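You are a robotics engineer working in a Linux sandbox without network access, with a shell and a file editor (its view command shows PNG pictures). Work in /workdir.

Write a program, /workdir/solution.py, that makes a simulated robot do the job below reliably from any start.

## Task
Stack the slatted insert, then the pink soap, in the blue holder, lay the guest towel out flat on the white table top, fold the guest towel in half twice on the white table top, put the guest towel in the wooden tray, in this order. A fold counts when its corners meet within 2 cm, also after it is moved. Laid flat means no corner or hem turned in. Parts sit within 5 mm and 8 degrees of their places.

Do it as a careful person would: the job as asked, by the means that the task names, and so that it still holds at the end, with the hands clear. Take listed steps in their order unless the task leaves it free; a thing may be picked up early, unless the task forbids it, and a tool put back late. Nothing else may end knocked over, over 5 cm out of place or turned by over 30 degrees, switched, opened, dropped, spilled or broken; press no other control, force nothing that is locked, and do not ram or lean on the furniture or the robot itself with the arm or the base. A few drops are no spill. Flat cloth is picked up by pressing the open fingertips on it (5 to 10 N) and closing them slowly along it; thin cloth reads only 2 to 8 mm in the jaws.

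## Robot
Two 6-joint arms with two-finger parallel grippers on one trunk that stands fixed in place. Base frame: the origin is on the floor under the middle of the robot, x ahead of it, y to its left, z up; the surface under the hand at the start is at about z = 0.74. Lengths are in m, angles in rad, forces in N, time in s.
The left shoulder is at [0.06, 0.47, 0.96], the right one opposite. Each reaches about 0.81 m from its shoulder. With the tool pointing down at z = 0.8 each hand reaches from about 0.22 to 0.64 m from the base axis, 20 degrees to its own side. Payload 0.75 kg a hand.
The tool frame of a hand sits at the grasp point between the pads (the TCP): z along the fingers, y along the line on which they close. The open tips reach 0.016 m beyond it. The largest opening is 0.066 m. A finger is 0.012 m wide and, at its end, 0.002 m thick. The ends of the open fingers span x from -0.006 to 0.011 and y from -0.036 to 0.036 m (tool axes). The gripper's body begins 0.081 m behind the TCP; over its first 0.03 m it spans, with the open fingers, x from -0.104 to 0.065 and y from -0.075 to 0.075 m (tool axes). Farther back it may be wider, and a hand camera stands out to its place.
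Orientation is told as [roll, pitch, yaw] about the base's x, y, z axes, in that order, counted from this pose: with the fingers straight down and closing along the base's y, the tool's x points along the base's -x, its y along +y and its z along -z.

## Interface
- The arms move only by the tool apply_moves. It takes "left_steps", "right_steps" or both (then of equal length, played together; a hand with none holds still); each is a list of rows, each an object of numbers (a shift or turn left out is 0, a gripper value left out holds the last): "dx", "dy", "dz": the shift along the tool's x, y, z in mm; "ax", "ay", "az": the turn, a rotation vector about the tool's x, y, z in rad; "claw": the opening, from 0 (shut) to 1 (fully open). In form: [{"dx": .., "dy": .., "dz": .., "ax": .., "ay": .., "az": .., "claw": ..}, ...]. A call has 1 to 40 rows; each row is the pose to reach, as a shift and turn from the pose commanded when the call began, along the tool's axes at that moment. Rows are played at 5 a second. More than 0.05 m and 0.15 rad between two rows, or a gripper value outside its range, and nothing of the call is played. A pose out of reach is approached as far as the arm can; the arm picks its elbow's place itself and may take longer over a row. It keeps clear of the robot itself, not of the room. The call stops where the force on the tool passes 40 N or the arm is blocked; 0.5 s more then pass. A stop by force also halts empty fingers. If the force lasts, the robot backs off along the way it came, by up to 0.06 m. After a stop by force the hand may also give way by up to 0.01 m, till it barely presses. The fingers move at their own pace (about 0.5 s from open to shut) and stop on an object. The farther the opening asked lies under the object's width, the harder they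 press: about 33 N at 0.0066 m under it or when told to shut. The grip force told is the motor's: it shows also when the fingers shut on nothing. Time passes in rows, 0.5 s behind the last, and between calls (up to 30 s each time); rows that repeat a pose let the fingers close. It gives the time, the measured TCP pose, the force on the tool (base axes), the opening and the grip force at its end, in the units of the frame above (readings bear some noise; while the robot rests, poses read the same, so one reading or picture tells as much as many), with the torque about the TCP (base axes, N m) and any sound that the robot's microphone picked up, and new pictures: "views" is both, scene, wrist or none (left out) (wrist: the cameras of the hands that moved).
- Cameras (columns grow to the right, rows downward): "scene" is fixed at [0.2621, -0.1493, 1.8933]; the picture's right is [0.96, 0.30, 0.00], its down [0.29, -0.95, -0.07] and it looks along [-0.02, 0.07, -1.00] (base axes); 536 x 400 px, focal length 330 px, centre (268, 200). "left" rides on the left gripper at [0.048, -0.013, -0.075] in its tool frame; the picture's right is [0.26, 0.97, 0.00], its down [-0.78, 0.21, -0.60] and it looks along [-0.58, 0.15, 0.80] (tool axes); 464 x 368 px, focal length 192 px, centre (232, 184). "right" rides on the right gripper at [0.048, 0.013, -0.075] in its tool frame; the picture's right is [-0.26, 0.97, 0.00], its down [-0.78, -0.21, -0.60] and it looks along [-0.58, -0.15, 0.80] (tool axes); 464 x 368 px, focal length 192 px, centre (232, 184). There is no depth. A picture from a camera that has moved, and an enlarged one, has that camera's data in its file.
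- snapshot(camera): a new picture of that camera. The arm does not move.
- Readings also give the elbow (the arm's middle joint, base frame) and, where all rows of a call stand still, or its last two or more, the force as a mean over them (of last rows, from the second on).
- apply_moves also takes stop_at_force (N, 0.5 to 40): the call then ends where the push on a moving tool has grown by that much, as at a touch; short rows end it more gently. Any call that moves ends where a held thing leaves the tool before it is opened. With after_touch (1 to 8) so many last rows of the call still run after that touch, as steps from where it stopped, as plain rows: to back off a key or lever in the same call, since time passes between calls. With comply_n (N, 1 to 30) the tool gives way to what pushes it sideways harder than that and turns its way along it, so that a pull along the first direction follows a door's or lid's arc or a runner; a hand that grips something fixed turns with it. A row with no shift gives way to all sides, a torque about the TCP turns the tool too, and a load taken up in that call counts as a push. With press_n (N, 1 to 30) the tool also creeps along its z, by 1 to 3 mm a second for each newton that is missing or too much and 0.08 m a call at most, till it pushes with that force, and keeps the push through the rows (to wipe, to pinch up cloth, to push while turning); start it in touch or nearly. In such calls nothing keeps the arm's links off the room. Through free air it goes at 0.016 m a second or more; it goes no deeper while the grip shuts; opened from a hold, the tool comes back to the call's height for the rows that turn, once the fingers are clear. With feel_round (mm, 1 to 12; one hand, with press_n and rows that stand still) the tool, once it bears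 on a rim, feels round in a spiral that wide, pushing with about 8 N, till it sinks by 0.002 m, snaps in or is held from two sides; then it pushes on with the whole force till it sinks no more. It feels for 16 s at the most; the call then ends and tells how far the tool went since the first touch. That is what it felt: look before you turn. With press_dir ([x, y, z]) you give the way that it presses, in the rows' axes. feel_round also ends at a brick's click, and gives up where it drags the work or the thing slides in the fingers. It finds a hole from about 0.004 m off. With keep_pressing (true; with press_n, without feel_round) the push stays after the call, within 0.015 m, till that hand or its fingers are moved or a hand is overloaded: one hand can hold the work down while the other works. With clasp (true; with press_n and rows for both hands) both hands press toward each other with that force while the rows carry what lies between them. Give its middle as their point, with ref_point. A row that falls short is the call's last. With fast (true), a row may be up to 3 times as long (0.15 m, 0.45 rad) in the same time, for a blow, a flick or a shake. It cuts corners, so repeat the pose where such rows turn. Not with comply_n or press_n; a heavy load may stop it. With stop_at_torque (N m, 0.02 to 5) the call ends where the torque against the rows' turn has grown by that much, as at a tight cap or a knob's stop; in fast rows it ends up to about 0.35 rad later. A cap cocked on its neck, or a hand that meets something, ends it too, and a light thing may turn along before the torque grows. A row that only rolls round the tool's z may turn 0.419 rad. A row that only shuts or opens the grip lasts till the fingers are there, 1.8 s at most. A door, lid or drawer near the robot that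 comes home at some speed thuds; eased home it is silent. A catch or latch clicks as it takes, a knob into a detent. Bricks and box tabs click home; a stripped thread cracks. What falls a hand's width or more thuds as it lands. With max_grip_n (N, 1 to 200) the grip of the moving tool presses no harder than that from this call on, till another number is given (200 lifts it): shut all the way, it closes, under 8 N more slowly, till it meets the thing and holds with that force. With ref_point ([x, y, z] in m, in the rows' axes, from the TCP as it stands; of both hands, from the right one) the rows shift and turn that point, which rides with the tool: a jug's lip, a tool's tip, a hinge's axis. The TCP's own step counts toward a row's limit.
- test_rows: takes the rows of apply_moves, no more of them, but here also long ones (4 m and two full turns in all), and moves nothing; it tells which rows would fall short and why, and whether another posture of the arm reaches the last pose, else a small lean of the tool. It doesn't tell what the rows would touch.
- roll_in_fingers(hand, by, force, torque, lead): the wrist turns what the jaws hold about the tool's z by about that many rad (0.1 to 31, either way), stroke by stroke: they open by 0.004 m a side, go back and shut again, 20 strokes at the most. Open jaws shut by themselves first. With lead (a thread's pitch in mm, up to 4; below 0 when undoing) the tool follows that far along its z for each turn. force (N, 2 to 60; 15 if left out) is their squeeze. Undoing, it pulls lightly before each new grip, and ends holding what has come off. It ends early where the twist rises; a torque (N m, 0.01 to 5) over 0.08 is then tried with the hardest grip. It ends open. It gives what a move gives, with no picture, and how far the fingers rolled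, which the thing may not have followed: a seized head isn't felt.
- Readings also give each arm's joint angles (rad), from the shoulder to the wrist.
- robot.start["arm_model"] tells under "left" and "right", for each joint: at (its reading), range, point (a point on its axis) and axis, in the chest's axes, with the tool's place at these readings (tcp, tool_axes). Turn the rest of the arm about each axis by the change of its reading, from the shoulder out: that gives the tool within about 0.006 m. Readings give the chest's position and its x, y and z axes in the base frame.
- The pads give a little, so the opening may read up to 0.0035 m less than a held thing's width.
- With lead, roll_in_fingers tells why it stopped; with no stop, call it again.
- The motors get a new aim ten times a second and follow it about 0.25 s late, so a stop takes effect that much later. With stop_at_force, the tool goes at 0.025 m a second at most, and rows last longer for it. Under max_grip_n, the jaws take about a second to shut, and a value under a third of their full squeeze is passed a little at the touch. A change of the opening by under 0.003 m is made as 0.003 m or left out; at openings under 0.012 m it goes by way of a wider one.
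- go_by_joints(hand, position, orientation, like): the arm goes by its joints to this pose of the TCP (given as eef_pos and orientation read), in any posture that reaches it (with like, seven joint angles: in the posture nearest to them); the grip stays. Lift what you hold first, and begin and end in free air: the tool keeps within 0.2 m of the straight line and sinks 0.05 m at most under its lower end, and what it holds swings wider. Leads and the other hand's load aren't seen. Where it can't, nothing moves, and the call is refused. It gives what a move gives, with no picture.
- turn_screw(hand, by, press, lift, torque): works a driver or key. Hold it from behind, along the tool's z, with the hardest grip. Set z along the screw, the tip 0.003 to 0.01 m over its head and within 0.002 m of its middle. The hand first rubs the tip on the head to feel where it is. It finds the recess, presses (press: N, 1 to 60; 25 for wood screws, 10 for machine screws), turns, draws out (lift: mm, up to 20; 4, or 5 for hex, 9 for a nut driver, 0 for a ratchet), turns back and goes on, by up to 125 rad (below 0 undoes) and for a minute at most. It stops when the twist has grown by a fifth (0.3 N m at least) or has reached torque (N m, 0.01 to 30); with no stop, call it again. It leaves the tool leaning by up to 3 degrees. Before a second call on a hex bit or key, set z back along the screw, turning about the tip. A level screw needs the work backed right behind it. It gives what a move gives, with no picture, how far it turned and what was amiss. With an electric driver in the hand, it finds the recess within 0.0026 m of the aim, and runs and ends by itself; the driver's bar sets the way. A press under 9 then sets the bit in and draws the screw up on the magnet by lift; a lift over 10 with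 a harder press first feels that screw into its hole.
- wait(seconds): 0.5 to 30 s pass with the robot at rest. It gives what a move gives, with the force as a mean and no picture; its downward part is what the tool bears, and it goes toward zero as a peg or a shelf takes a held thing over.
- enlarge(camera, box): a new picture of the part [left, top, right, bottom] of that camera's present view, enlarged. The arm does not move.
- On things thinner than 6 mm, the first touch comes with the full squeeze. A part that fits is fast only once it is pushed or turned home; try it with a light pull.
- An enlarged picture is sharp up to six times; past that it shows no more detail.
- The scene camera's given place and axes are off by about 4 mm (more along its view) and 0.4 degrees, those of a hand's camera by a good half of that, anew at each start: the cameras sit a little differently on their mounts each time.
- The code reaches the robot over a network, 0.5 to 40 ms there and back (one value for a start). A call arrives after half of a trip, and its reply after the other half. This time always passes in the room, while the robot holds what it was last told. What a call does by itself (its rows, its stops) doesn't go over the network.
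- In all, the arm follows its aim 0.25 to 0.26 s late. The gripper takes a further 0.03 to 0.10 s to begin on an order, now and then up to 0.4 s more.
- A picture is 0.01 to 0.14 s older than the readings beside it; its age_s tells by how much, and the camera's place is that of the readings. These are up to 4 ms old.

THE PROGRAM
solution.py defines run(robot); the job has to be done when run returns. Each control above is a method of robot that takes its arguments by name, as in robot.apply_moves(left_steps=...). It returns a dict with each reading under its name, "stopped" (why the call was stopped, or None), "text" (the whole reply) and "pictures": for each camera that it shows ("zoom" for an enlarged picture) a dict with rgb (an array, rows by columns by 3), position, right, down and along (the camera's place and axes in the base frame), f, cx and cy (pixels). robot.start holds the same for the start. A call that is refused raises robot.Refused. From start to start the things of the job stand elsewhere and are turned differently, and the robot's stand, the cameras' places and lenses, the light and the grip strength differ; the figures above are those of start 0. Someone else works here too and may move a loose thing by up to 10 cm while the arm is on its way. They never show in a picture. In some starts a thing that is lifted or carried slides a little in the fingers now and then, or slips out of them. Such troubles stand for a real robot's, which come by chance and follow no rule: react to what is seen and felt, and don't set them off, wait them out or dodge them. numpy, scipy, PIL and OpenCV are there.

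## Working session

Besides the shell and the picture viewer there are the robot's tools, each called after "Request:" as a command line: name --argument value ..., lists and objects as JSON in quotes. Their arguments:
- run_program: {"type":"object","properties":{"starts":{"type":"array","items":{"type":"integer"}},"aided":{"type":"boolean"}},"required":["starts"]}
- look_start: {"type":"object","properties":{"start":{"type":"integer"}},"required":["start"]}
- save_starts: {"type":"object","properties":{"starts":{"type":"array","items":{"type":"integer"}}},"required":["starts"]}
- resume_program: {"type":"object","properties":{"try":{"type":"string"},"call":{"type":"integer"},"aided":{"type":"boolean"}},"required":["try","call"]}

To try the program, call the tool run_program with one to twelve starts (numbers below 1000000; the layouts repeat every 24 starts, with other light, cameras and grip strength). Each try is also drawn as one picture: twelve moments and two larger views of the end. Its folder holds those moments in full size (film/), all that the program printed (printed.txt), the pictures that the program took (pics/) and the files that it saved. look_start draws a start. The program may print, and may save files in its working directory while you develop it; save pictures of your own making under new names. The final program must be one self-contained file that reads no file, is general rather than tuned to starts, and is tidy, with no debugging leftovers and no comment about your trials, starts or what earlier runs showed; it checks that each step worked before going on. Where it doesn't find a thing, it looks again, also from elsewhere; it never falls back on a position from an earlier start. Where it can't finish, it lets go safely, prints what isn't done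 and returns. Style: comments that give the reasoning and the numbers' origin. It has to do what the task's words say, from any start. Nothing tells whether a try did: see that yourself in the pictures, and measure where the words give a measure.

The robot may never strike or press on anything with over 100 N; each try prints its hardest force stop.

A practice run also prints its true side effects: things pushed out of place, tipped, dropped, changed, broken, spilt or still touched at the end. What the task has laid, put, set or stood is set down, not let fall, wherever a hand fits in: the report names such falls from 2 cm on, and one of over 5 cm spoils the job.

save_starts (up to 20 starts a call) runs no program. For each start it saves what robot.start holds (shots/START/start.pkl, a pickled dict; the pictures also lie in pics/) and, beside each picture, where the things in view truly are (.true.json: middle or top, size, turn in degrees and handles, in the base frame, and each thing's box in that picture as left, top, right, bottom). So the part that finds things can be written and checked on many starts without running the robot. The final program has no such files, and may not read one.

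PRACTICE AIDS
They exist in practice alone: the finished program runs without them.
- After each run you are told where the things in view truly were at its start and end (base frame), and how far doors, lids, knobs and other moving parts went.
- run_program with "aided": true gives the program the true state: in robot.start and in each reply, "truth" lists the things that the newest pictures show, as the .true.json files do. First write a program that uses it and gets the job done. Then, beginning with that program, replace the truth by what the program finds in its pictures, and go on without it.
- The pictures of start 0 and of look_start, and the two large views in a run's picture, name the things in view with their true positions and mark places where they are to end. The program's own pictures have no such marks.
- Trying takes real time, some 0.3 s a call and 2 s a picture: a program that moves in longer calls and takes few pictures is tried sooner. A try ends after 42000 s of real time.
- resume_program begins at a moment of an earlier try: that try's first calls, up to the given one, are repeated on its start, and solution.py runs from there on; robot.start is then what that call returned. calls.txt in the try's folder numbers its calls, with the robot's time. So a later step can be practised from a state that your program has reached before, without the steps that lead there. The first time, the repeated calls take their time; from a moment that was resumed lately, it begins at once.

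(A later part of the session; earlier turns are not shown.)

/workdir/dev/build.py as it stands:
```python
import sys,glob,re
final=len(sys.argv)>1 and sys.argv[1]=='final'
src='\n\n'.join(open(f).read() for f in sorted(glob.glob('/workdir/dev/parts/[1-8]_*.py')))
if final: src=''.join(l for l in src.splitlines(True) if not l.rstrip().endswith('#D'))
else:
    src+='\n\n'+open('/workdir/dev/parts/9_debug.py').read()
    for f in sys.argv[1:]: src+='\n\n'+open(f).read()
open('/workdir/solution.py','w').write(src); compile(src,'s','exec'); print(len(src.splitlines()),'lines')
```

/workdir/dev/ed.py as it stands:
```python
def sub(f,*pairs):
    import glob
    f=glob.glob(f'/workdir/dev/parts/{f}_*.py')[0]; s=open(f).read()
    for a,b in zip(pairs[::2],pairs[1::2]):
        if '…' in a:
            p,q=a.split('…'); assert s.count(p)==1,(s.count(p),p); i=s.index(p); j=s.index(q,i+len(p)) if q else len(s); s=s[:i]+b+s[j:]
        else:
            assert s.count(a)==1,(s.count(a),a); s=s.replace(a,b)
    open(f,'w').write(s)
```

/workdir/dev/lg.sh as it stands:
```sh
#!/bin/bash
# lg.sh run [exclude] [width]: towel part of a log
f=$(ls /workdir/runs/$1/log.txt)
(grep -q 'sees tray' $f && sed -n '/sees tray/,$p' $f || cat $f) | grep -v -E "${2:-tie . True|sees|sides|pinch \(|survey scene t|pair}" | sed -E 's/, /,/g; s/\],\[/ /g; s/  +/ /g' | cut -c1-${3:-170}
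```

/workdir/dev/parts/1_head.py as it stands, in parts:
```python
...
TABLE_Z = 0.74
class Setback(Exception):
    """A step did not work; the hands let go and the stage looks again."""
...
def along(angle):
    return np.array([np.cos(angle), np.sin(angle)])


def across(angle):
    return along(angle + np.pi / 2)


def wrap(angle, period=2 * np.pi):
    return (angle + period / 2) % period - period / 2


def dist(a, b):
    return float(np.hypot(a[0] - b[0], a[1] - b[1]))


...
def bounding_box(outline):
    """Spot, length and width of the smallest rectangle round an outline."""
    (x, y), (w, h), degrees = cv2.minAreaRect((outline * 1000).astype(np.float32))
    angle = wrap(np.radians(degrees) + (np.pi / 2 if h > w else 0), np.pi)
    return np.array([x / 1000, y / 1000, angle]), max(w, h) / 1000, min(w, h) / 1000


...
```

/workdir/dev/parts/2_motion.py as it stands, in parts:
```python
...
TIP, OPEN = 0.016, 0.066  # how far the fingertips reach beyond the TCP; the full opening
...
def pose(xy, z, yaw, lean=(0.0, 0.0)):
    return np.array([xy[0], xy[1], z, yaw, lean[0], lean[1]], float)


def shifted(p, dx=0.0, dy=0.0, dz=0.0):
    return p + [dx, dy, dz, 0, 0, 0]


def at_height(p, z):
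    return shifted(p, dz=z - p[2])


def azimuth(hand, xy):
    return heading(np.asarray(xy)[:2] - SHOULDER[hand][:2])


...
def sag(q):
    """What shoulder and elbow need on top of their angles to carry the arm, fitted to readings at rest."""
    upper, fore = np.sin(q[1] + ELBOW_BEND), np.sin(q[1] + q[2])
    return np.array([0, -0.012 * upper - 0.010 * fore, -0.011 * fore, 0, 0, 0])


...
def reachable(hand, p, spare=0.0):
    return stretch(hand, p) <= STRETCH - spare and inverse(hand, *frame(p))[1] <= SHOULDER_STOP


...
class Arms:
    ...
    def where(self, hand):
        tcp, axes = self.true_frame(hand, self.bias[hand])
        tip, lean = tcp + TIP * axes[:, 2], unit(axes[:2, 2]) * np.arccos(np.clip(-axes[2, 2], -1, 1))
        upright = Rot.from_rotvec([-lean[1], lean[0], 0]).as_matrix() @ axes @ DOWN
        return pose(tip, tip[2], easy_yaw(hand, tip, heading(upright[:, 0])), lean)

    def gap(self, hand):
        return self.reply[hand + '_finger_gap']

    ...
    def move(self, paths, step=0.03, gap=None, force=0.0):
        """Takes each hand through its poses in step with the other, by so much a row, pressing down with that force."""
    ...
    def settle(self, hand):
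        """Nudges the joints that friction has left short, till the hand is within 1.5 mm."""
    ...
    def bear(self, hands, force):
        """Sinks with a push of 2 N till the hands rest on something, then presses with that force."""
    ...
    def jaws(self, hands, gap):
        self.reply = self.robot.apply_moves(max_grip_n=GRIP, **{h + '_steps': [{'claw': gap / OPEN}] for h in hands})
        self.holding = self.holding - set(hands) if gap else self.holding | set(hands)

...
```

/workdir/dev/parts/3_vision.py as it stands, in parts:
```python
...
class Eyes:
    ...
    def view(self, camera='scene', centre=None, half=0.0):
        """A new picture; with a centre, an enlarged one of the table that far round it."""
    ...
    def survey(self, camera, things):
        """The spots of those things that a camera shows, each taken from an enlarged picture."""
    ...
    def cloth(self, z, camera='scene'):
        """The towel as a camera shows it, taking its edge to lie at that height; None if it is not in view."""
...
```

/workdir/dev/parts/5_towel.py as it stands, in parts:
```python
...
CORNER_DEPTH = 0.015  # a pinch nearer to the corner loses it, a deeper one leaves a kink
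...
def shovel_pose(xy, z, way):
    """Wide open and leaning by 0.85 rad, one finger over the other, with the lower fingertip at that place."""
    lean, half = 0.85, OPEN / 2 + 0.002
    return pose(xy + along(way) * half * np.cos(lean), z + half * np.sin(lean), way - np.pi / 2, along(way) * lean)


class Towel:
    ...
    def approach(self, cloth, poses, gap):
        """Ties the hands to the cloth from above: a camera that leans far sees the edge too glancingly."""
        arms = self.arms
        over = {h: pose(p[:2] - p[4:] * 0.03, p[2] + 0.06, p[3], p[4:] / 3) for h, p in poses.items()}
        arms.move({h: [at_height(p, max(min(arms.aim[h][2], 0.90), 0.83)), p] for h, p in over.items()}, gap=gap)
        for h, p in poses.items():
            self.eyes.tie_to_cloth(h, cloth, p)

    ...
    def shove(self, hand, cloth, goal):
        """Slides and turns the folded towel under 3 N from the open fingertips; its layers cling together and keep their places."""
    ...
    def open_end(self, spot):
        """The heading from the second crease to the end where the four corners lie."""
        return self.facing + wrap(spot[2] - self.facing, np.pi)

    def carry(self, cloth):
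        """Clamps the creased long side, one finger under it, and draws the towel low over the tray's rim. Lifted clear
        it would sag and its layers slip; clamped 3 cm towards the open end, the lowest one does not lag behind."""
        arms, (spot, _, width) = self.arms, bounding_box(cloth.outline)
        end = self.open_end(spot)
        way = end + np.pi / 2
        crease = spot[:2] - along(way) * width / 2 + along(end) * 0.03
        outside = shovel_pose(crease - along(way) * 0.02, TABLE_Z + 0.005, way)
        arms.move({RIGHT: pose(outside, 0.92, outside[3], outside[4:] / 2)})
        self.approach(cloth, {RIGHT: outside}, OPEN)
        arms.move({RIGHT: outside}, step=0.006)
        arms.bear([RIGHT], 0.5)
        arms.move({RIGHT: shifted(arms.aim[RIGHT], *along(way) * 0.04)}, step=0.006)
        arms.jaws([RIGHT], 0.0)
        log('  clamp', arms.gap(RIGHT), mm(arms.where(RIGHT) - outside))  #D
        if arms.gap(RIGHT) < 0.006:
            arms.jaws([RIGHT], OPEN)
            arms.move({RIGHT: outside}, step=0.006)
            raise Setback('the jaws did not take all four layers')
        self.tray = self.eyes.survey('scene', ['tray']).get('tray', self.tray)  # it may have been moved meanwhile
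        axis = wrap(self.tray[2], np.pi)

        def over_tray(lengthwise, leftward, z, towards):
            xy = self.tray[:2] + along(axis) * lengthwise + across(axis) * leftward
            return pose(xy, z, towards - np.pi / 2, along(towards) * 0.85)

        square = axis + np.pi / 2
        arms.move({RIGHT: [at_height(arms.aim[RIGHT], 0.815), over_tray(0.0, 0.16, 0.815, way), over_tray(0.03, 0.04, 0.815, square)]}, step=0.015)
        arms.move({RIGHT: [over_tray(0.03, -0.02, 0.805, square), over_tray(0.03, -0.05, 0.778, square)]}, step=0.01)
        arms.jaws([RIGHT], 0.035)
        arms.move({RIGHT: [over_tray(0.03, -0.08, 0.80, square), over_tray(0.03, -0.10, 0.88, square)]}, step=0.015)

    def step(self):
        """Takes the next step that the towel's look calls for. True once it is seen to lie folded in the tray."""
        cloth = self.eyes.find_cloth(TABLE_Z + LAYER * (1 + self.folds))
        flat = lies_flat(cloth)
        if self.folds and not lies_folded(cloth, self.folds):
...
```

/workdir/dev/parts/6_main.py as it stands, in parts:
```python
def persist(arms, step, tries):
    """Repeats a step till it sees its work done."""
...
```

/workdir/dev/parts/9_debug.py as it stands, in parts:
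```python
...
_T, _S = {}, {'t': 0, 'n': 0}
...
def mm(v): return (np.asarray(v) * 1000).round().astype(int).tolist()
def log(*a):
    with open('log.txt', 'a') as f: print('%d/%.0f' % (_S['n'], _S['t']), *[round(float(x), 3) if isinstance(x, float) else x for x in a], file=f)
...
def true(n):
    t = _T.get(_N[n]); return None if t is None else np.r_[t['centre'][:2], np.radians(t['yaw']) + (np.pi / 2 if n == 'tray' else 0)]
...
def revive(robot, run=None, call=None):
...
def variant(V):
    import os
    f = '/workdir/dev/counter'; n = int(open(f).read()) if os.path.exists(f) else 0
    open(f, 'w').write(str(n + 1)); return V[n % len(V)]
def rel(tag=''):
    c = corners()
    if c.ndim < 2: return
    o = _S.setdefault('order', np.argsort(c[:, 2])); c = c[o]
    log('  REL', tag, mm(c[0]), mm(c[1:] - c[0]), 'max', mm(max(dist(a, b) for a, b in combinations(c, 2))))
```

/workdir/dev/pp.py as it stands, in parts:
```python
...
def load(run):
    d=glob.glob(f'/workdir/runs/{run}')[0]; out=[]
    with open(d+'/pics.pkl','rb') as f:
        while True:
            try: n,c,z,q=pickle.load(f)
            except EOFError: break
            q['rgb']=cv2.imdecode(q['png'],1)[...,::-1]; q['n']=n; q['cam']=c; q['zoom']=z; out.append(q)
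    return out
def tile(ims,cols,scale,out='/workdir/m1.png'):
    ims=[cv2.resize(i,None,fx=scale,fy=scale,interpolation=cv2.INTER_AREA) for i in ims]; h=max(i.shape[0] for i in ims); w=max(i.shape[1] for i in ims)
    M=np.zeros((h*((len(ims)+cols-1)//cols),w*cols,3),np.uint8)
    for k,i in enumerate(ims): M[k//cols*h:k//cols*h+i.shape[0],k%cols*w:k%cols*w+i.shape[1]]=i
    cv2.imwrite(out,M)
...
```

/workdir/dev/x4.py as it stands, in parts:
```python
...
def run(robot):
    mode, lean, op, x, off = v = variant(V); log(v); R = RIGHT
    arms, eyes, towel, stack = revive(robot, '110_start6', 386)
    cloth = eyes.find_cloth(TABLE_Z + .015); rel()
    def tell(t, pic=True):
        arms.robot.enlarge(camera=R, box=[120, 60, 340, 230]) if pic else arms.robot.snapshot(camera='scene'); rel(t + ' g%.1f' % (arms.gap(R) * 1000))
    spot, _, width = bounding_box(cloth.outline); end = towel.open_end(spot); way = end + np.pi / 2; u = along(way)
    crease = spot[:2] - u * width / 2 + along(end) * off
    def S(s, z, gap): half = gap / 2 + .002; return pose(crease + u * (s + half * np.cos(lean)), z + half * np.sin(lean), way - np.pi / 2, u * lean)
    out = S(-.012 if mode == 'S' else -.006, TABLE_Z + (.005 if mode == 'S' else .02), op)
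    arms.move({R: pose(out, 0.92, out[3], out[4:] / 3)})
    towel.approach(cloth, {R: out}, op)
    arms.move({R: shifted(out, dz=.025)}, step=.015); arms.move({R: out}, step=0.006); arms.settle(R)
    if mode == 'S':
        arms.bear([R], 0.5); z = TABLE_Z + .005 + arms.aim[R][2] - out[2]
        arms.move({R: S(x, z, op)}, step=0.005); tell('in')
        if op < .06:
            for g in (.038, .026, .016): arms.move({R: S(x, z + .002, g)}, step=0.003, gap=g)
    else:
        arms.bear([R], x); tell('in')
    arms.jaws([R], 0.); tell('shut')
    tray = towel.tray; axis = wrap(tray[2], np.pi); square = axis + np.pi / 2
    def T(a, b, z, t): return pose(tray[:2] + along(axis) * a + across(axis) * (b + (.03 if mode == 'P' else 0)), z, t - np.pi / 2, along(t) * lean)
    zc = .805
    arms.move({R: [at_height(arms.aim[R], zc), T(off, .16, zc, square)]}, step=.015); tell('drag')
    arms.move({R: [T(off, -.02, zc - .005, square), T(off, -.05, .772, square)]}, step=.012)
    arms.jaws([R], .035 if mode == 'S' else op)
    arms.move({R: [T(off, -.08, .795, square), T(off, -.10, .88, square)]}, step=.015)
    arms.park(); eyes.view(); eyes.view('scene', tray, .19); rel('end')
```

```bash
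cd /workdir && cat > dev/many.sh <<'E'
#!/bin/bash
# many.sh from to cols scale [exclude]: logs and the last COLS zoom pictures of runs from..to
cd /workdir; for r in $(seq $1 $2); do dev/lg.sh "$r*" "${5:-cloth|tie . True}"; done
python3 - $@ <<'F'
import sys; sys.path.insert(0,'/workdir/dev'); from pp import *
a,b,c=map(int,sys.argv[1:4]); ims=[]
for r in range(a,b+1):
    P=[q for q in load(f'{r}_*') if q['zoom']][-c:]
    ims+=[cv2.resize(bgr(q,f'{r}:'),(int(q['rgb'].shape[1]*340/q['rgb'].shape[0]),340)) for q in P]+[np.zeros((9,9,3),np.uint8)]*(c-len(P))
tile(ims,c if c>2 else 4,float(sys.argv[4]))
F
E
chmod +x dev/many.sh; dev/many.sh 111 114 4 .6
```

```text
0/0 ('S',0.95,0.05,0.008,0.03)
390/551 REL [510,132,744] [[-3,2,6 0,10,11 -6,7,18]] max 10
400/563 REL in g49.8 [510,132,744] [[-3,2,6 0,10,11 -6,7,18]] max 10
405/567 REL shut g6.1 [511,130,744] [[-3,1,5 0,10,11 -6,7,17]] max 10
407/572 REL drag g5.3 [549,-130,743] [[-2,3,6 3,8,11 -3,8,17]] max 9
413/584 REL end [566,-327,750] [[2,0,6 7,0,11 0,-1,18]] max 7
0/0 ('S',0.85,0.066,0.02,0.03)
390/551 REL [510,132,744] [[-3,2,6 0,10,11 -6,7,18]] max 10
403/566 REL in g66.1 [509,137,744] [[-3,1,5 0,9,11 -6,6,17]] max 9
405/569 REL shut g9.1 [506,144,744] [[-4,1,5 -1,9,10 -7,6,17]] max 9
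407/574 REL drag g9.1 [523,-121,743] [[-4,-8,6 1,0,11 -5,1,17]] max 9
413/587 REL end [533,-307,753] [[-2,-20,2 5,-13,8 -2,-11,14]] max 20
0/0 ('P',0.15,0.05,15,0.03)
390/551 REL [510,132,744] [[-3,2,6 0,10,11 -6,7,18]] max 10
407/567 REL in g50.5 [511,130,744] [[-4,2,6 0,10,12 -6,7,18]] max 10
409/570 REL shut g13.7 [517,108,743] [[-3,1,6 1,9,11 -5,7,17]] max 9
411/574 REL drag g9.5 [540,-107,744] [[-3,-9,5 3,-1,10 -4,2,15]] max 11
417/587 REL end [550,-296,759] [[-2,-19,-4 6,-16,0 0,-13,7]] max 19
0/0 ('P',0.12,0.066,15,0.03)
390/551 REL [510,132,744] [[-3,2,6 0,10,11 -6,7,18]] max 10
403/564 REL in g65.7 [510,132,745] [[-3,1,5 0,9,11 -6,6,17]] max 9
405/568 REL shut g22.4 [509,111,743] [[-3,2,6 1,10,11 -5,7,18]] max 10
407/572 REL drag g11.8 [531,-123,743] [[-3,2,5 2,9,9 -4,12,15]] max 13
413/585 REL end [536,-312,751] [[0,-2,5 6,5,11 -4,8,16]] max 11
```

View /workdir/m1.png

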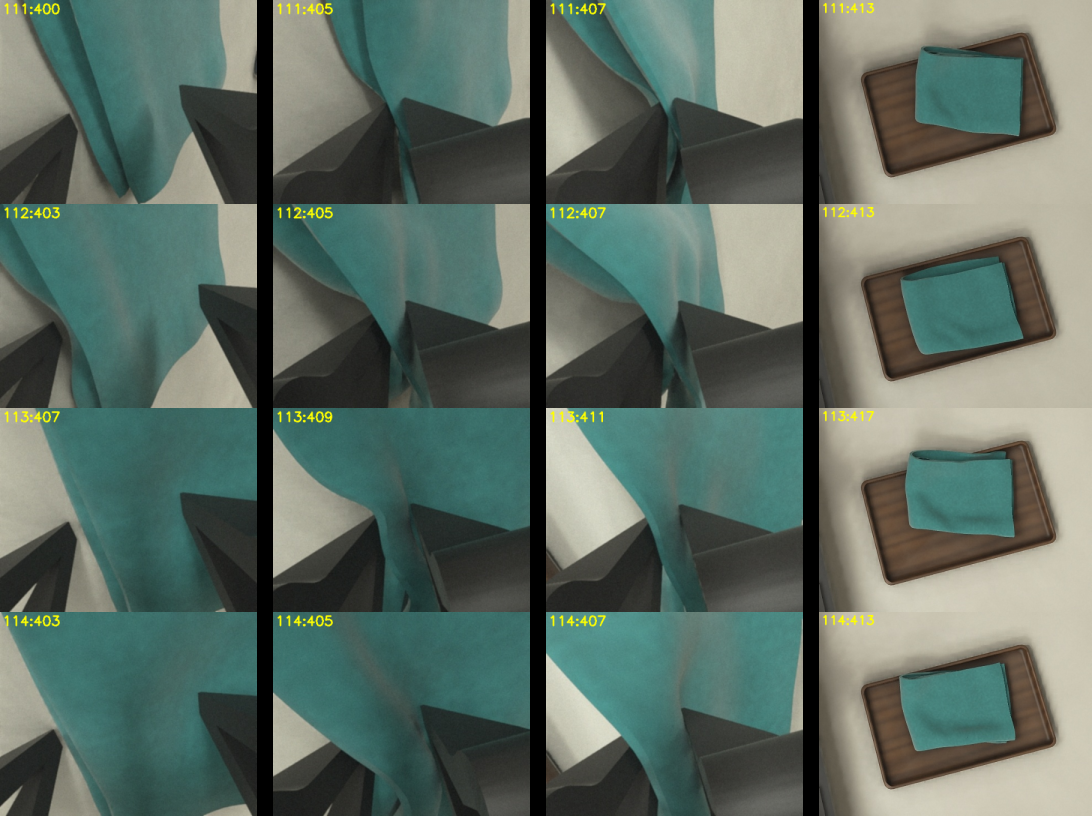

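```bash
cd /workdir; cd dev && echo 0 > counter && python3 - <<'E'
s=open('x4.py').read()
s=s.replace(s.splitlines()[0],"V = [(0, .12, -.014, 20, .015), (0, .08, .004, 20, .015), (1, .12, -.006, 20, .015), (1, .08, .008, 20, .015)]")
s=s.replace("mode, lean, op, x, off = v = variant(V); log(v); R = RIGHT","q, lean, s0, x, off = v = variant(V); log(v); R = RIGHT; mode, op = 'P', OPEN")
s=s.replace("revive(robot, '110_start6', 386)","revive(robot, *[('110_start6', 386), ('100_start6', 412)][q])").replace("else -.006","else s0").replace("(.03 if mode","(.015 if mode")
open('x4.py','w').write(s)
E
cd ..; python3 dev/build.py dev/x4.py
```

```text
1314 lines
```

Request:
resume_program --try "110_start6" --call 386 --aided true

```text
start 6: the program ran to its end; ended at 586 s after 30 calls; force stops 0; side effects: none; picture: runs/115_start6/film.png
truly, at the start (base frame, m): soap holder middle [0.526, 0.171, 0.748], turned 62.0 degrees; slatted insert middle [0.624, 0.336, 0.748], turned 39.0 degrees; guest soap middle [0.545, -0.054, 0.753], turned -126.0 degrees; guest towel middle [0.297, 0.215, 0.758], its own corners [[0.284, 0.311, 0.743], [0.249, 0.185, 0.743], [0.359, 0.044, 0.743], [0.371, 0.322, 0.743]], 34% lying open; white table top top [0.52, -0.12, 0.74], turned -90.0 degrees; towel tray top [0.433, -0.378, 0.746], turned -89.0 degrees; wooden tray middle [0.433, -0.378, 0.751], turned -89.0 degrees
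truly, at the end (base frame, m): soap holder middle [0.566, 0.427, 0.748], turned 63.0 degrees; slatted insert middle [0.566, 0.427, 0.754], turned 63.0 degrees; guest soap middle [0.566, 0.426, 0.776], turned 63.0 degrees; guest towel middle [0.436, -0.369, 0.759], its own corners [[0.527, -0.293, 0.751], [0.522, -0.302, 0.767], [0.531, -0.303, 0.76], [0.525, -0.308, 0.755]], 26% lying open; white table top top [0.52, -0.12, 0.74], turned -90.0 degrees; towel tray top [0.433, -0.378, 0.746], turned -89.0 degrees
```

Request:
resume_program --try "110_start6" --call 386 --aided true

```text
start 6: the program ran to its end; ended at 583 s after 26 calls; force stops 0; side effects: none; picture: runs/116_start6/film.png
truly, at the start (base frame, m): soap holder middle [0.526, 0.171, 0.748], turned 62.0 degrees; slatted insert middle [0.624, 0.336, 0.748], turned 39.0 degrees; guest soap middle [0.545, -0.054, 0.753], turned -126.0 degrees; guest towel middle [0.297, 0.215, 0.758], its own corners [[0.284, 0.311, 0.743], [0.249, 0.185, 0.743], [0.359, 0.044, 0.743], [0.371, 0.322, 0.743]], 34% lying open; white table top top [0.52, -0.12, 0.74], turned -90.0 degrees; towel tray top [0.433, -0.378, 0.746], turned -89.0 degrees; wooden tray middle [0.433, -0.378, 0.751], turned -89.0 degrees
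truly, at the end (base frame, m): soap holder middle [0.566, 0.427, 0.748], turned 63.0 degrees; slatted insert middle [0.566, 0.427, 0.754], turned 63.0 degrees; guest soap middle [0.566, 0.426, 0.776], turned 63.0 degrees; guest towel middle [0.432, -0.393, 0.76], its own corners [[0.512, -0.319, 0.751], [0.514, -0.315, 0.768], [0.518, -0.315, 0.762], [0.512, -0.32, 0.757]], 25% lying open; white table top top [0.52, -0.12, 0.74], turned -90.0 degrees; towel tray top [0.433, -0.378, 0.746], turned -89.0 degrees
```

Request:
resume_program --try "100_start6" --call 412 --aided true

```text
start 6: the program ran to its end; ended at 624 s after 30 calls; force stops 0; side effects: none; picture: runs/117_start6/film.png
truly, at the start (base frame, m): soap holder middle [0.526, 0.171, 0.748], turned 62.0 degrees; slatted insert middle [0.624, 0.336, 0.748], turned 39.0 degrees; guest soap middle [0.545, -0.054, 0.753], turned -126.0 degrees; guest towel middle [0.297, 0.215, 0.758], its own corners [[0.284, 0.311, 0.743], [0.249, 0.185, 0.743], [0.359, 0.044, 0.743], [0.371, 0.322, 0.743]], 34% lying open; white table top top [0.52, -0.12, 0.74], turned -90.0 degrees; towel tray top [0.433, -0.378, 0.746], turned -89.0 degrees; wooden tray middle [0.433, -0.378, 0.751], turned -89.0 degrees
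truly, at the end (base frame, m): soap holder middle [0.566, 0.427, 0.748], turned 63.0 degrees; slatted insert middle [0.566, 0.427, 0.754], turned 63.0 degrees; guest soap middle [0.566, 0.426, 0.776], turned 63.0 degrees; guest towel middle [0.434, -0.38, 0.758], its own corners [[0.529, -0.314, 0.752], [0.515, -0.308, 0.764], [0.534, -0.325, 0.761], [0.526, -0.315, 0.757]], 26% lying open; white table top top [0.52, -0.12, 0.74], turned -90.0 degrees; towel tray top [0.433, -0.378, 0.746], turned -89.0 degrees
```

Request:
resume_program --try "100_start6" --call 412 --aided true

```text
start 6: the program ran to its end; ended at 622 s after 27 calls; force stops 0; side effects: none; picture: runs/118_start6/film.png
truly, at the start (base frame, m): soap holder middle [0.526, 0.171, 0.748], turned 62.0 degrees; slatted insert middle [0.624, 0.336, 0.748], turned 39.0 degrees; guest soap middle [0.545, -0.054, 0.753], turned -126.0 degrees; guest towel middle [0.297, 0.215, 0.758], its own corners [[0.284, 0.311, 0.743], [0.249, 0.185, 0.743], [0.359, 0.044, 0.743], [0.371, 0.322, 0.743]], 34% lying open; white table top top [0.52, -0.12, 0.74], turned -90.0 degrees; towel tray top [0.433, -0.378, 0.746], turned -89.0 degrees; wooden tray middle [0.433, -0.378, 0.751], turned -89.0 degrees
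truly, at the end (base frame, m): soap holder middle [0.566, 0.427, 0.748], turned 63.0 degrees; slatted insert middle [0.566, 0.427, 0.754], turned 63.0 degrees; guest soap middle [0.566, 0.426, 0.776], turned 63.0 degrees; guest towel middle [0.43, -0.369, 0.762], its own corners [[0.514, -0.289, 0.766], [0.515, -0.314, 0.766], [0.526, -0.316, 0.76], [0.509, -0.299, 0.76]], 28% lying open; white table top top [0.52, -0.12, 0.74], turned -90.0 degrees; towel tray top [0.433, -0.378, 0.746], turned -89.0 degrees
```

```bash
cd /workdir && dev/many.sh 115 118 4 .55
```

```text
0/0 (0,0.12,-0.014,20,0.015)
390/551 REL [510,132,744] [[-3,2,6 0,10,11 -6,7,18]] max 10
406/566 REL in g66.1 [509,131,744] [[-3,1,6 1,9,12 -5,6,18]] max 9
408/570 REL shut g19.4 [508,109,744] [[-3,1,5 0,9,10 -6,6,17]] max 9
410/574 REL drag g9.1 [523,-122,744] [[-3,0,5 1,8,11 -6,8,17]] max 10
416/586 REL end [527,-293,751] [[-2,-15,4 4,-10,9 -5,-9,16]] max 15
0/0 (0,0.08,0.004,20,0.015)
390/551 REL [510,132,744] [[-3,2,6 0,10,11 -6,7,18]] max 10
402/563 REL in g65.4 [508,129,744] [[-4,1,6 0,9,12 -6,6,18]] max 9
404/566 REL shut g23.2 [504,112,744] [[-3,1,5 -1,10,11 -6,6,17]] max 10
406/571 REL drag g16.0 [514,-143,743] [[-3,1,5 1,10,9 -2,10,15]] max 10
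412/583 REL end [512,-319,751] [[0,-1,6 6,4,11 2,4,17]] max 8
0/0 (1,0.12,-0.006,20,0.015)
416/588 REL [503,133,745] [[-3,2,6 3,-12,10 -14,4,15]] max 23
432/604 REL in g66.1 [503,130,746] [[-3,1,5 3,-12,9 -15,4,13]] max 24
434/607 REL shut g23.2 [500,115,745] [[-3,1,5 4,-13,10 -14,2,12]] max 23
436/612 REL drag g14.1 [525,-129,744] [[-3,2,6 4,-10,10 -12,9,12]] max 25
442/624 REL end [529,-314,752] [[-3,-1,5 5,-11,9 -14,6,12]] max 25
0/0 (1,0.08,0.008,20,0.015)
416/588 REL [503,133,745] [[-3,2,6 3,-12,10 -14,4,15]] max 23
429/601 REL in g65.4 [502,129,746] [[-3,2,5 3,-12,9 -13,1,15]] max 21
431/605 REL shut g23.9 [498,122,745] [[-4,1,5 4,-12,10 -15,-6,16]] max 20
433/610 REL drag g13.7 [516,-116,747] [[-11,-9,3 -1,-21,7 -15,-11,9]] max 21
439/622 REL end [514,-289,766] [[-5,-10,-6 12,-27,-6 1,-25,0]] max 30
```

View /workdir/m1.png

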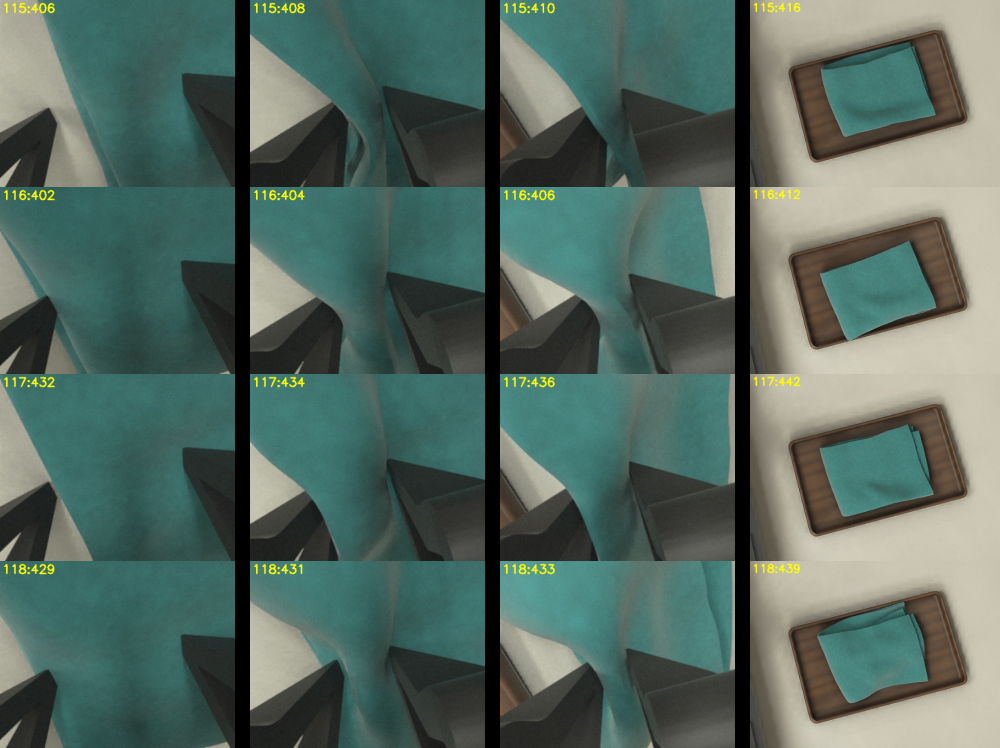

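```bash
cd /workdir; python3 - <<'E'
import json,glob
for s in range(24):
    f=glob.glob(f'shots/{s}/pics/*scene.true.json')[0]; T={t['name']:t for t in json.load(open(f))['things']}
    g=lambda n,k='centre':[round(v*100) for v in T[n][k][:2]] if n in T else None
    t=T['white table top']
    print(s,'tray',g('wooden tray'),(T['wooden tray']['yaw']+180)%180-90 if 'wooden tray' in T else '', 'hold',g('soap holder'),round(T['soap holder']['yaw']) if 'soap holder' in T else '','near',round((t['top'][0]-t['size'][1]/2)*100),'left',round((t['top'][1]+t['size'][0]/2)*100))
E
```

```text
0 tray [38, -44] 8.0 hold [48, 13] -152 near 17 left 52
1 tray [48, -33] -26.0 hold [61, 38] -10 near 22 left 67
2 tray [48, -44] 6.0 hold [51, -7] -22 near 17 left 52
3 tray [56, -25] -17.0 hold [63, 22] -28 near 22 left 67
4 tray None  hold [52, 14] -73 near 22 left 57
5 tray [50, -39] 25.0 hold [70, 30] 30 near 17 left 62
6 tray [43, -38] 1.0 hold [53, 17] 62 near 17 left 52
7 tray None  hold [51, 13] -113 near 17 left 52
8 tray None  hold [55, 16] -109 near 22 left 47
9 tray [44, -33] -20.0 hold [68, 23] 64 near 17 left 72
10 tray [40, -25] 26.0 hold [49, 28] -95 near 17 left 62
11 tray [44, -35] 20.0 hold [54, 25] 157 near 17 left 52
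12 tray [43, -44] 13.0 hold [53, 11] -58 near 17 left 52
13 tray [46, -29] -19.0 hold [48, 24] -171 near 17 left 62
14 tray [51, -26] -26.0 hold [57, 23] 33 near 17 left 62
15 tray [50, -20] 12.0 hold [58, 30] 10 near 22 left 67
16 tray [56, -36] -20.0 hold [64, 11] -110 near 22 left 57
17 tray [47, -24] -1.0 hold [50, 11] 142 near 22 left 67
18 tray [54, -34] -9.0 hold [68, 42] -29 near 27 left 62
19 tray [38, -28] 11.0 hold [49, 21] -1 near 17 left 62
20 tray None  hold [61, 22] -166 near 22 left 57
21 tray [53, -31] -3.0 hold [70, 22] 16 near 22 left 67
22 tray [48, -36] -23.0 hold [52, -2] -122 near 17 left 62
23 tray [41, -45] -2.0 hold [47, 17] -134 near 12 left 47
```

```bash
cd /workdir && grep -A1 -E "push|survey scene h" runs/099_start6/log.txt | tail -12 | cut -c1-150; cd dev && python3 - <<'E'
from ed import sub
sub(5,"def shovel_pose(xy, z, way):…class Towel",'''def creasing_pose(xy, z, way, lean):
    """Wide open along a way and leaning into it, with the rear fingertip, which is the lower one, at that place."""
    half = OPEN / 2 + 0.002
    return pose(xy + along(way) * half * np.cos(lean), z + half * np.sin(lean), way - np.pi / 2, along(way) * lean)


''',
"    def pinching_pose(self, hand, tip):…    def approach",'''    def leaning_forward(self, hand, p):
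        """The pose, leaning as far as the reach asks in the one way that keeps the fingertips level; or None."""
        leaned = (p + np.r_[0, 0, 0, 0, along(p[3]) * lean] for lean in np.arange(0, 0.7, 0.05))
        return next((q for q in leaned if reachable(hand, shifted(q, *-self.arms.bias[hand][6:]))), None)

    def pinching_pose(self, hand, tip):
        """Front towards the cloth, closing across the corner; where the reach asks for it, the hand
        turns away from its shoulder by up to 0.8 rad. None if that is not enough."""
        xy = tip.xy + along(tip.inward) * CORNER_DEPTH
        out = azimuth(hand, xy)
        if xy[0] < 0.24 or dist(xy, self.stack) < 0.09:
            return None
        yaws = out + np.linspace(np.clip(wrap(tip.inward - out), -2.7, 2.7), 0, 20)
        poses = (self.leaning_forward(hand, pose(xy, TABLE_Z, yaw)) for yaw in yaws if abs(wrap(yaw - tip.inward)) < 0.8)
        return next((p for p in poses if p is not None), None)

''',
"    def carry(self, cloth):…    def step",'''    def carry(self, cloth):
        """Gathers the creased long side into a pleat and draws the towel low over the tray's rim; lifted clear, it would sag.
        One finger stands on the table against the crease, the other on the towel. Its 20 N make all four layers move as
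        one, so none is left with slack that the drawing would pull out."""
        arms, (spot, _, width) = self.arms, bounding_box(cloth.outline)
        end = self.open_end(spot)
        way = end + np.pi / 2
        crease = spot[:2] - along(way) * width / 2 + along(end) * 0.015  # the open end drags more
        outside = creasing_pose(crease - along(way) * 0.012, TABLE_Z + 0.006, way, 0.35)
        against = self.leaning_forward(RIGHT, creasing_pose(crease + along(way) * _S.get('s0', 0.0), TABLE_Z + 0.004, way, 0.14))
        if against is None:
            raise Setback('the folded towel is out of reach')
        self.approach(cloth, {RIGHT: outside}, OPEN)
        arms.move({RIGHT: outside}, step=0.008)
        arms.settle(RIGHT)
        arms.move({RIGHT: [shifted(outside, *along(way) * (0.012 + _S.get('s0', 0.0))), against]}, step=0.004)
        arms.bear([RIGHT], 20.0)
        log('  at', mm(arms.where(RIGHT) - against), arms.reply['right_contact_force'])  #D
        arms.jaws([RIGHT], 0.0)
        log('  clamp', arms.gap(RIGHT) * 1000)  #D
        if arms.gap(RIGHT) < 0.016:  # the whole pleat reads 22 mm
            arms.jaws([RIGHT], OPEN)
            raise Setback('the jaws did not take all four layers')
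        arms.move({RIGHT: at_height(against, 0.805)}, step=0.015)
        log('  clamp', arms.gap(RIGHT) * 1000)  #D
        self.tray = self.eyes.survey('scene', ['tray']).get('tray', self.tray)  # it may have been moved meanwhile
        axis = wrap(self.tray[2], np.pi)

        def over_tray(leftward, z):
            return pose(self.tray[:2] + along(axis) * 0.015 + across(axis) * leftward, z, axis, across(axis) * 0.14)

        arms.move({RIGHT: [over_tray(0.17, 0.805), over_tray(0.0, 0.80), over_tray(-0.028, 0.772)]}, step=0.013)
        arms.jaws([RIGHT], OPEN)
        arms.move({RIGHT: [over_tray(-0.055, 0.795), over_tray(-0.075, 0.88)]}, step=0.015)

''',
"        start = np.r_[0.42,…",'''        # Both hands reach the start of the carry, and it is far enough from the tray for the towel to be turned there.
        start = np.r_[0.40, max(0.02, self.tray[1] + (0.22 + (0.40 - self.tray[0]) * np.sin(axis)) / np.cos(axis)), axis / 2]
        beside = (spot - self.tray)[:2] @ across(axis)
        if abs(beside) < 0.07:
            self.shove(RIGHT, cloth, np.r_[self.tray[:2], axis])
        elif abs(wrap(self.open_end(spot) - start[2])) > 0.4 or spot[1] > start[1] + 0.03 or beside < 0.19:
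            self.shove(LEFT if spot[1] > 0 else RIGHT, cloth, start)
        else:
            self.carry(cloth)
        return False
''')
E
echo 0 > counter; cat > x5.py <<'E'
V = [(0, -.005), (0, .006), (1, -.005), (1, .006)]
def run(robot):
    q, _S['s0'] = v = variant(V); log(v)
    arms, eyes, towel, stack = revive(robot, *[('110_start6', 386), ('100_start6', 412)][q])
    eyes.view(); rel(); print(persist(arms, towel.step, 2)); rel()
    if v == V[0]: print(persist(arms, stack.bring_home, 2))
E
cd ..; python3 dev/build.py dev/x5.py
```

```text
--
409/607 survey scene h [576, 422, 1095] 0.68 e[10, -5, -5] s [576, 421, 1104] 0.91 e[10, -5, 5]
409/607 push [0.576 0.422 1.095] [0.536 0.164 1.078] [ 0.585  0.481  0.748 -1.676 -0.037 -0.348] 0.044
411/612   sees holder [0, -4, 6] 0.31
--
422/635 survey scene h [531, 186, 653] 0.51 e[9, -6, -10] s [532, 185, 663] 0.94 e[10, -7, 0]
422/635 push [0.531 0.186 0.653] [0.536 0.164 1.078] [ 0.52   0.238  0.748 -0.979  0.195 -0.29 ] 0.047
424/640   sees holder [0, 0, 4] 0.31
--
434/653 survey scene h [534, 180, 584] 0.51 e[10, -7, -9] s [535, 181, 595] 0.94 e[10, -6, 1]
434/653 push [0.534 0.18  0.584] [0.536 0.164 1.078] [ 0.528  0.234  0.748 -1.077  0.166 -0.308] 0.048
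436/658   sees holder [1, 0, 0] 0.33
1297 lines
```

Request:
resume_program --try "110_start6" --call 386 --aided true

```text
start 6: the program ran to its end; ended at 641 s after 60 calls; force stops 1, the hardest at 42 N; side effects: none; picture: runs/119_start6/film.png
truly, at the start (base frame, m): soap holder middle [0.526, 0.171, 0.748], turned 62.0 degrees; slatted insert middle [0.624, 0.336, 0.748], turned 39.0 degrees; guest soap middle [0.545, -0.054, 0.753], turned -126.0 degrees; guest towel middle [0.297, 0.215, 0.758], its own corners [[0.284, 0.311, 0.743], [0.249, 0.185, 0.743], [0.359, 0.044, 0.743], [0.371, 0.322, 0.743]], 34% lying open; white table top top [0.52, -0.12, 0.74], turned -90.0 degrees; towel tray top [0.433, -0.378, 0.746], turned -89.0 degrees; wooden tray middle [0.433, -0.378, 0.751], turned -89.0 degrees
truly, at the end (base frame, m): soap holder middle [0.526, 0.208, 0.748], turned 44.0 degrees; slatted insert middle [0.526, 0.209, 0.754], turned 44.0 degrees; guest soap middle [0.529, 0.223, 0.776], turned 44.0 degrees; guest towel middle [0.435, -0.372, 0.759], its own corners [[0.531, -0.304, 0.752], [0.529, -0.313, 0.767], [0.535, -0.315, 0.761], [0.53, -0.321, 0.755]], 27% lying open; white table top top [0.52, -0.12, 0.74], turned -90.0 degrees; towel tray top [0.433, -0.378, 0.746], turned -89.0 degrees
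False
Setback: the move stopped: stopped in row 1 (left hand): the force on the tool passed its limit at 42 N (the readings are from after the stop); the commanded pose is now the measured one
False
```

Request:
resume_program --try "110_start6" --call 386 --aided true

```text
start 6: the program ran to its end; ended at 597 s after 38 calls; force stops 0; side effects: none; picture: runs/120_start6/film.png
truly, at the start (base frame, m): soap holder middle [0.526, 0.171, 0.748], turned 62.0 degrees; slatted insert middle [0.624, 0.336, 0.748], turned 39.0 degrees; guest soap middle [0.545, -0.054, 0.753], turned -126.0 degrees; guest towel middle [0.297, 0.215, 0.758], its own corners [[0.284, 0.311, 0.743], [0.249, 0.185, 0.743], [0.359, 0.044, 0.743], [0.371, 0.322, 0.743]], 34% lying open; white table top top [0.52, -0.12, 0.74], turned -90.0 degrees; towel tray top [0.433, -0.378, 0.746], turned -89.0 degrees; wooden tray middle [0.433, -0.378, 0.751], turned -89.0 degrees
truly, at the end (base frame, m): soap holder middle [0.566, 0.427, 0.748], turned 63.0 degrees; slatted insert middle [0.566, 0.427, 0.754], turned 63.0 degrees; guest soap middle [0.566, 0.426, 0.776], turned 63.0 degrees; guest towel middle [0.435, -0.385, 0.761], its own corners [[0.529, -0.314, 0.751], [0.521, -0.317, 0.767], [0.529, -0.319, 0.762], [0.524, -0.325, 0.756]], 25% lying open; white table top top [0.52, -0.12, 0.74], turned -90.0 degrees; towel tray top [0.433, -0.378, 0.746], turned -89.0 degrees; wooden tray middle [0.433, -0.378, 0.751], turned -89.0 degrees
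False
```

Request:
resume_program --try "100_start6" --call 412 --aided true

```text
start 6: the program ran to its end; ended at 630 s after 35 calls; force stops 0; side effects: none; picture: runs/121_start6/film.png
truly, at the start (base frame, m): soap holder middle [0.526, 0.171, 0.748], turned 62.0 degrees; slatted insert middle [0.624, 0.336, 0.748], turned 39.0 degrees; guest soap middle [0.545, -0.054, 0.753], turned -126.0 degrees; guest towel middle [0.297, 0.215, 0.758], its own corners [[0.284, 0.311, 0.743], [0.249, 0.185, 0.743], [0.359, 0.044, 0.743], [0.371, 0.322, 0.743]], 34% lying open; white table top top [0.52, -0.12, 0.74], turned -90.0 degrees; towel tray top [0.433, -0.378, 0.746], turned -89.0 degrees; wooden tray middle [0.433, -0.378, 0.751], turned -89.0 degrees
truly, at the end (base frame, m): soap holder middle [0.566, 0.427, 0.748], turned 63.0 degrees; slatted insert middle [0.566, 0.427, 0.754], turned 63.0 degrees; guest soap middle [0.566, 0.426, 0.776], turned 63.0 degrees; guest towel middle [0.437, -0.376, 0.759], its own corners [[0.532, -0.306, 0.753], [0.52, -0.307, 0.764], [0.538, -0.326, 0.76], [0.531, -0.314, 0.757]], 26% lying open; white table top top [0.52, -0.12, 0.74], turned -90.0 degrees; towel tray top [0.433, -0.378, 0.746], turned -89.0 degrees; wooden tray middle [0.433, -0.378, 0.751], turned -89.0 degrees
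False
```

Request:
resume_program --try "100_start6" --call 412 --aided true

```text
start 6: the program ran to its end; ended at 633 s after 38 calls; force stops 0; side effects: none; picture: runs/122_start6/film.png
truly, at the start (base frame, m): soap holder middle [0.526, 0.171, 0.748], turned 62.0 degrees; slatted insert middle [0.624, 0.336, 0.748], turned 39.0 degrees; guest soap middle [0.545, -0.054, 0.753], turned -126.0 degrees; guest towel middle [0.297, 0.215, 0.758], its own corners [[0.284, 0.311, 0.743], [0.249, 0.185, 0.743], [0.359, 0.044, 0.743], [0.371, 0.322, 0.743]], 34% lying open; white table top top [0.52, -0.12, 0.74], turned -90.0 degrees; towel tray top [0.433, -0.378, 0.746], turned -89.0 degrees; wooden tray middle [0.433, -0.378, 0.751], turned -89.0 degrees
truly, at the end (base frame, m): soap holder middle [0.566, 0.427, 0.748], turned 63.0 degrees; slatted insert middle [0.566, 0.427, 0.754], turned 63.0 degrees; guest soap middle [0.566, 0.426, 0.776], turned 63.0 degrees; guest towel middle [0.436, -0.386, 0.76], its own corners [[0.536, -0.336, 0.751], [0.528, -0.33, 0.765], [0.543, -0.35, 0.76], [0.535, -0.336, 0.757]], 25% lying open; white table top top [0.52, -0.12, 0.74], turned -90.0 degrees; towel tray top [0.433, -0.378, 0.746], turned -89.0 degrees; wooden tray middle [0.433, -0.378, 0.751], turned -89.0 degrees
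False
```

```bash
cd /workdir && for r in 119 120 121 122; do dev/lg.sh "$r*" 'cloth|tie . True|sides|scene t'; done
```

```text
0/0 (0,-0.005)
389/551 REL [510,132,744] [[-3,2,6 0,10,11 -6,7,18]] max 10
393/551 extent [113,523] 66
407/567 extent [134,489] 11
415/578 at [0,-2,-2,13,12,-20] [3.0,6.9,13.3]
416/582 clamp 16.7
417/584 clamp 10.3
422/594 REL [531,-304,752] [[-1,-17,3 4,-11,9 -2,-9,15]] max 17
425/598 survey scene h [576,422,1096] 0.70 e[10,-5,-4] i [575,421,1105] 0.55 e[9,-6,5] s [576,421,1103] 0.97 e[10,-5,3]
425/598 push [0.576 0.422 1.096] [0.536 0.164 1.078] [ 0.585 0.481 0.748 -1.675 -0.036 -0.348] 0.044
427/604 sees holder [-3,0,-10] 0.31
432/611 !! left stopped in row 1 (left hand): the force on the tool passed its limit at 42 N (the readings are from after the stop); the commanded pose is now the measure
432/611 SETBACK the move stopped: stopped in row 1 (left hand): the force on the tool passed its limit at 42 N (the readings are from after the stop); the commanded pose 
436/618 survey scene h [576,422,1095] 0.70 e[10,-5,-5] i [575,421,1105] 0.53 e[9,-6,6] s [576,421,1104] 0.97 e[10,-5,4]
436/618 push [0.576 0.422 1.095] [0.536 0.164 1.078] [ 0.585 0.481 0.748 -1.675 -0.037 -0.348] 0.044
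438/623 sees holder [0,0,0] 0.3
0/0 (0,0.006)
389/551 REL [510,132,744] [[-3,2,6 0,10,11 -6,7,18]] max 10
393/551 extent [113,523] 66
407/567 extent [136,488] 11
417/580 at [1,-3,-2,15,15,-21] [2.0,6.6,14.3]
418/585 clamp 21.3
419/586 clamp 13.3
424/597 REL [529,-314,751] [[-5,-11,5 0,-5,11 -8,-3,16]] max 12
0/0 (1,-0.005)
415/588 REL [503,133,745] [[-3,2,6 3,-12,10 -14,4,15]] max 23
419/588 extent [124,520] 80
433/604 extent [133,487] 6
440/614 at [0,-2,-3,18,14,-22] [3.0,6.6,13.6]
441/618 clamp 23.6
442/620 clamp 14.4
447/630 REL [532,-306,753] [[-1,-8,4 6,-20,7 -12,-1,11]] max 26
0/0 (1,0.006)
415/588 REL [503,133,745] [[-3,2,6 3,-12,10 -14,4,15]] max 23
419/588 extent [124,520] 80
434/605 extent [135,486] -3
443/617 at [0,-3,-3,16,14,-21] [2.8,7.7,15.2]
444/621 clamp 27.0
445/622 clamp 14.4
450/633 REL [536,-336,751] [[-1,0,6 7,-14,9 -8,6,14]] max 25
```

```bash
cd /workdir && sed -n '425,450p' runs/119_start6/calls.txt | cut -c1-60; grep '!!' runs/119_start6/log.txt | cut -c150-; ls runs/119_start6/film; python3 - <<'E'
import sys,glob,cv2; sys.path.insert(0,'dev'); from pp import *
F=sorted(glob.glob('runs/119_start6/film/*'))
tile([cv2.imread(f) for f in F[7:13]],3,.6)
E
```

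```text
425 598.6 s enlarge
426 603.6 s apply_moves
427 603.6 s snapshot
428 605.0 s apply_moves
429 608.3 s apply_moves
430 609.0 s apply_moves
431 610.3 s apply_moves
432 611.3 s apply_moves
433 616.8 s apply_moves
434 617.5 s go_by_joints
435 617.6 s snapshot
436 617.6 s enlarge
437 622.6 s apply_moves
438 622.6 s snapshot
439 624.0 s apply_moves
440 626.7 s apply_moves
441 628.0 s apply_moves
442 628.7 s apply_moves
443 629.4 s apply_moves
444 638.0 s apply_moves
445 639.2 s apply_moves
446 640.8 s apply_moves
pose is now the measured one [] [ 0.585  0.481  0.748 -1.675 -0.036 -0.348] [ 0.585  0.485  0.755 -1.671 -0.035 -0.346]
00_550s.png
01_550s.png
02_551s.png
03_551s.png
04_551s.png
05_551s.png
06_567s.png
07_567s.png
08_584s.png
09_599s.png
10_618s.png
11_641s.png
```

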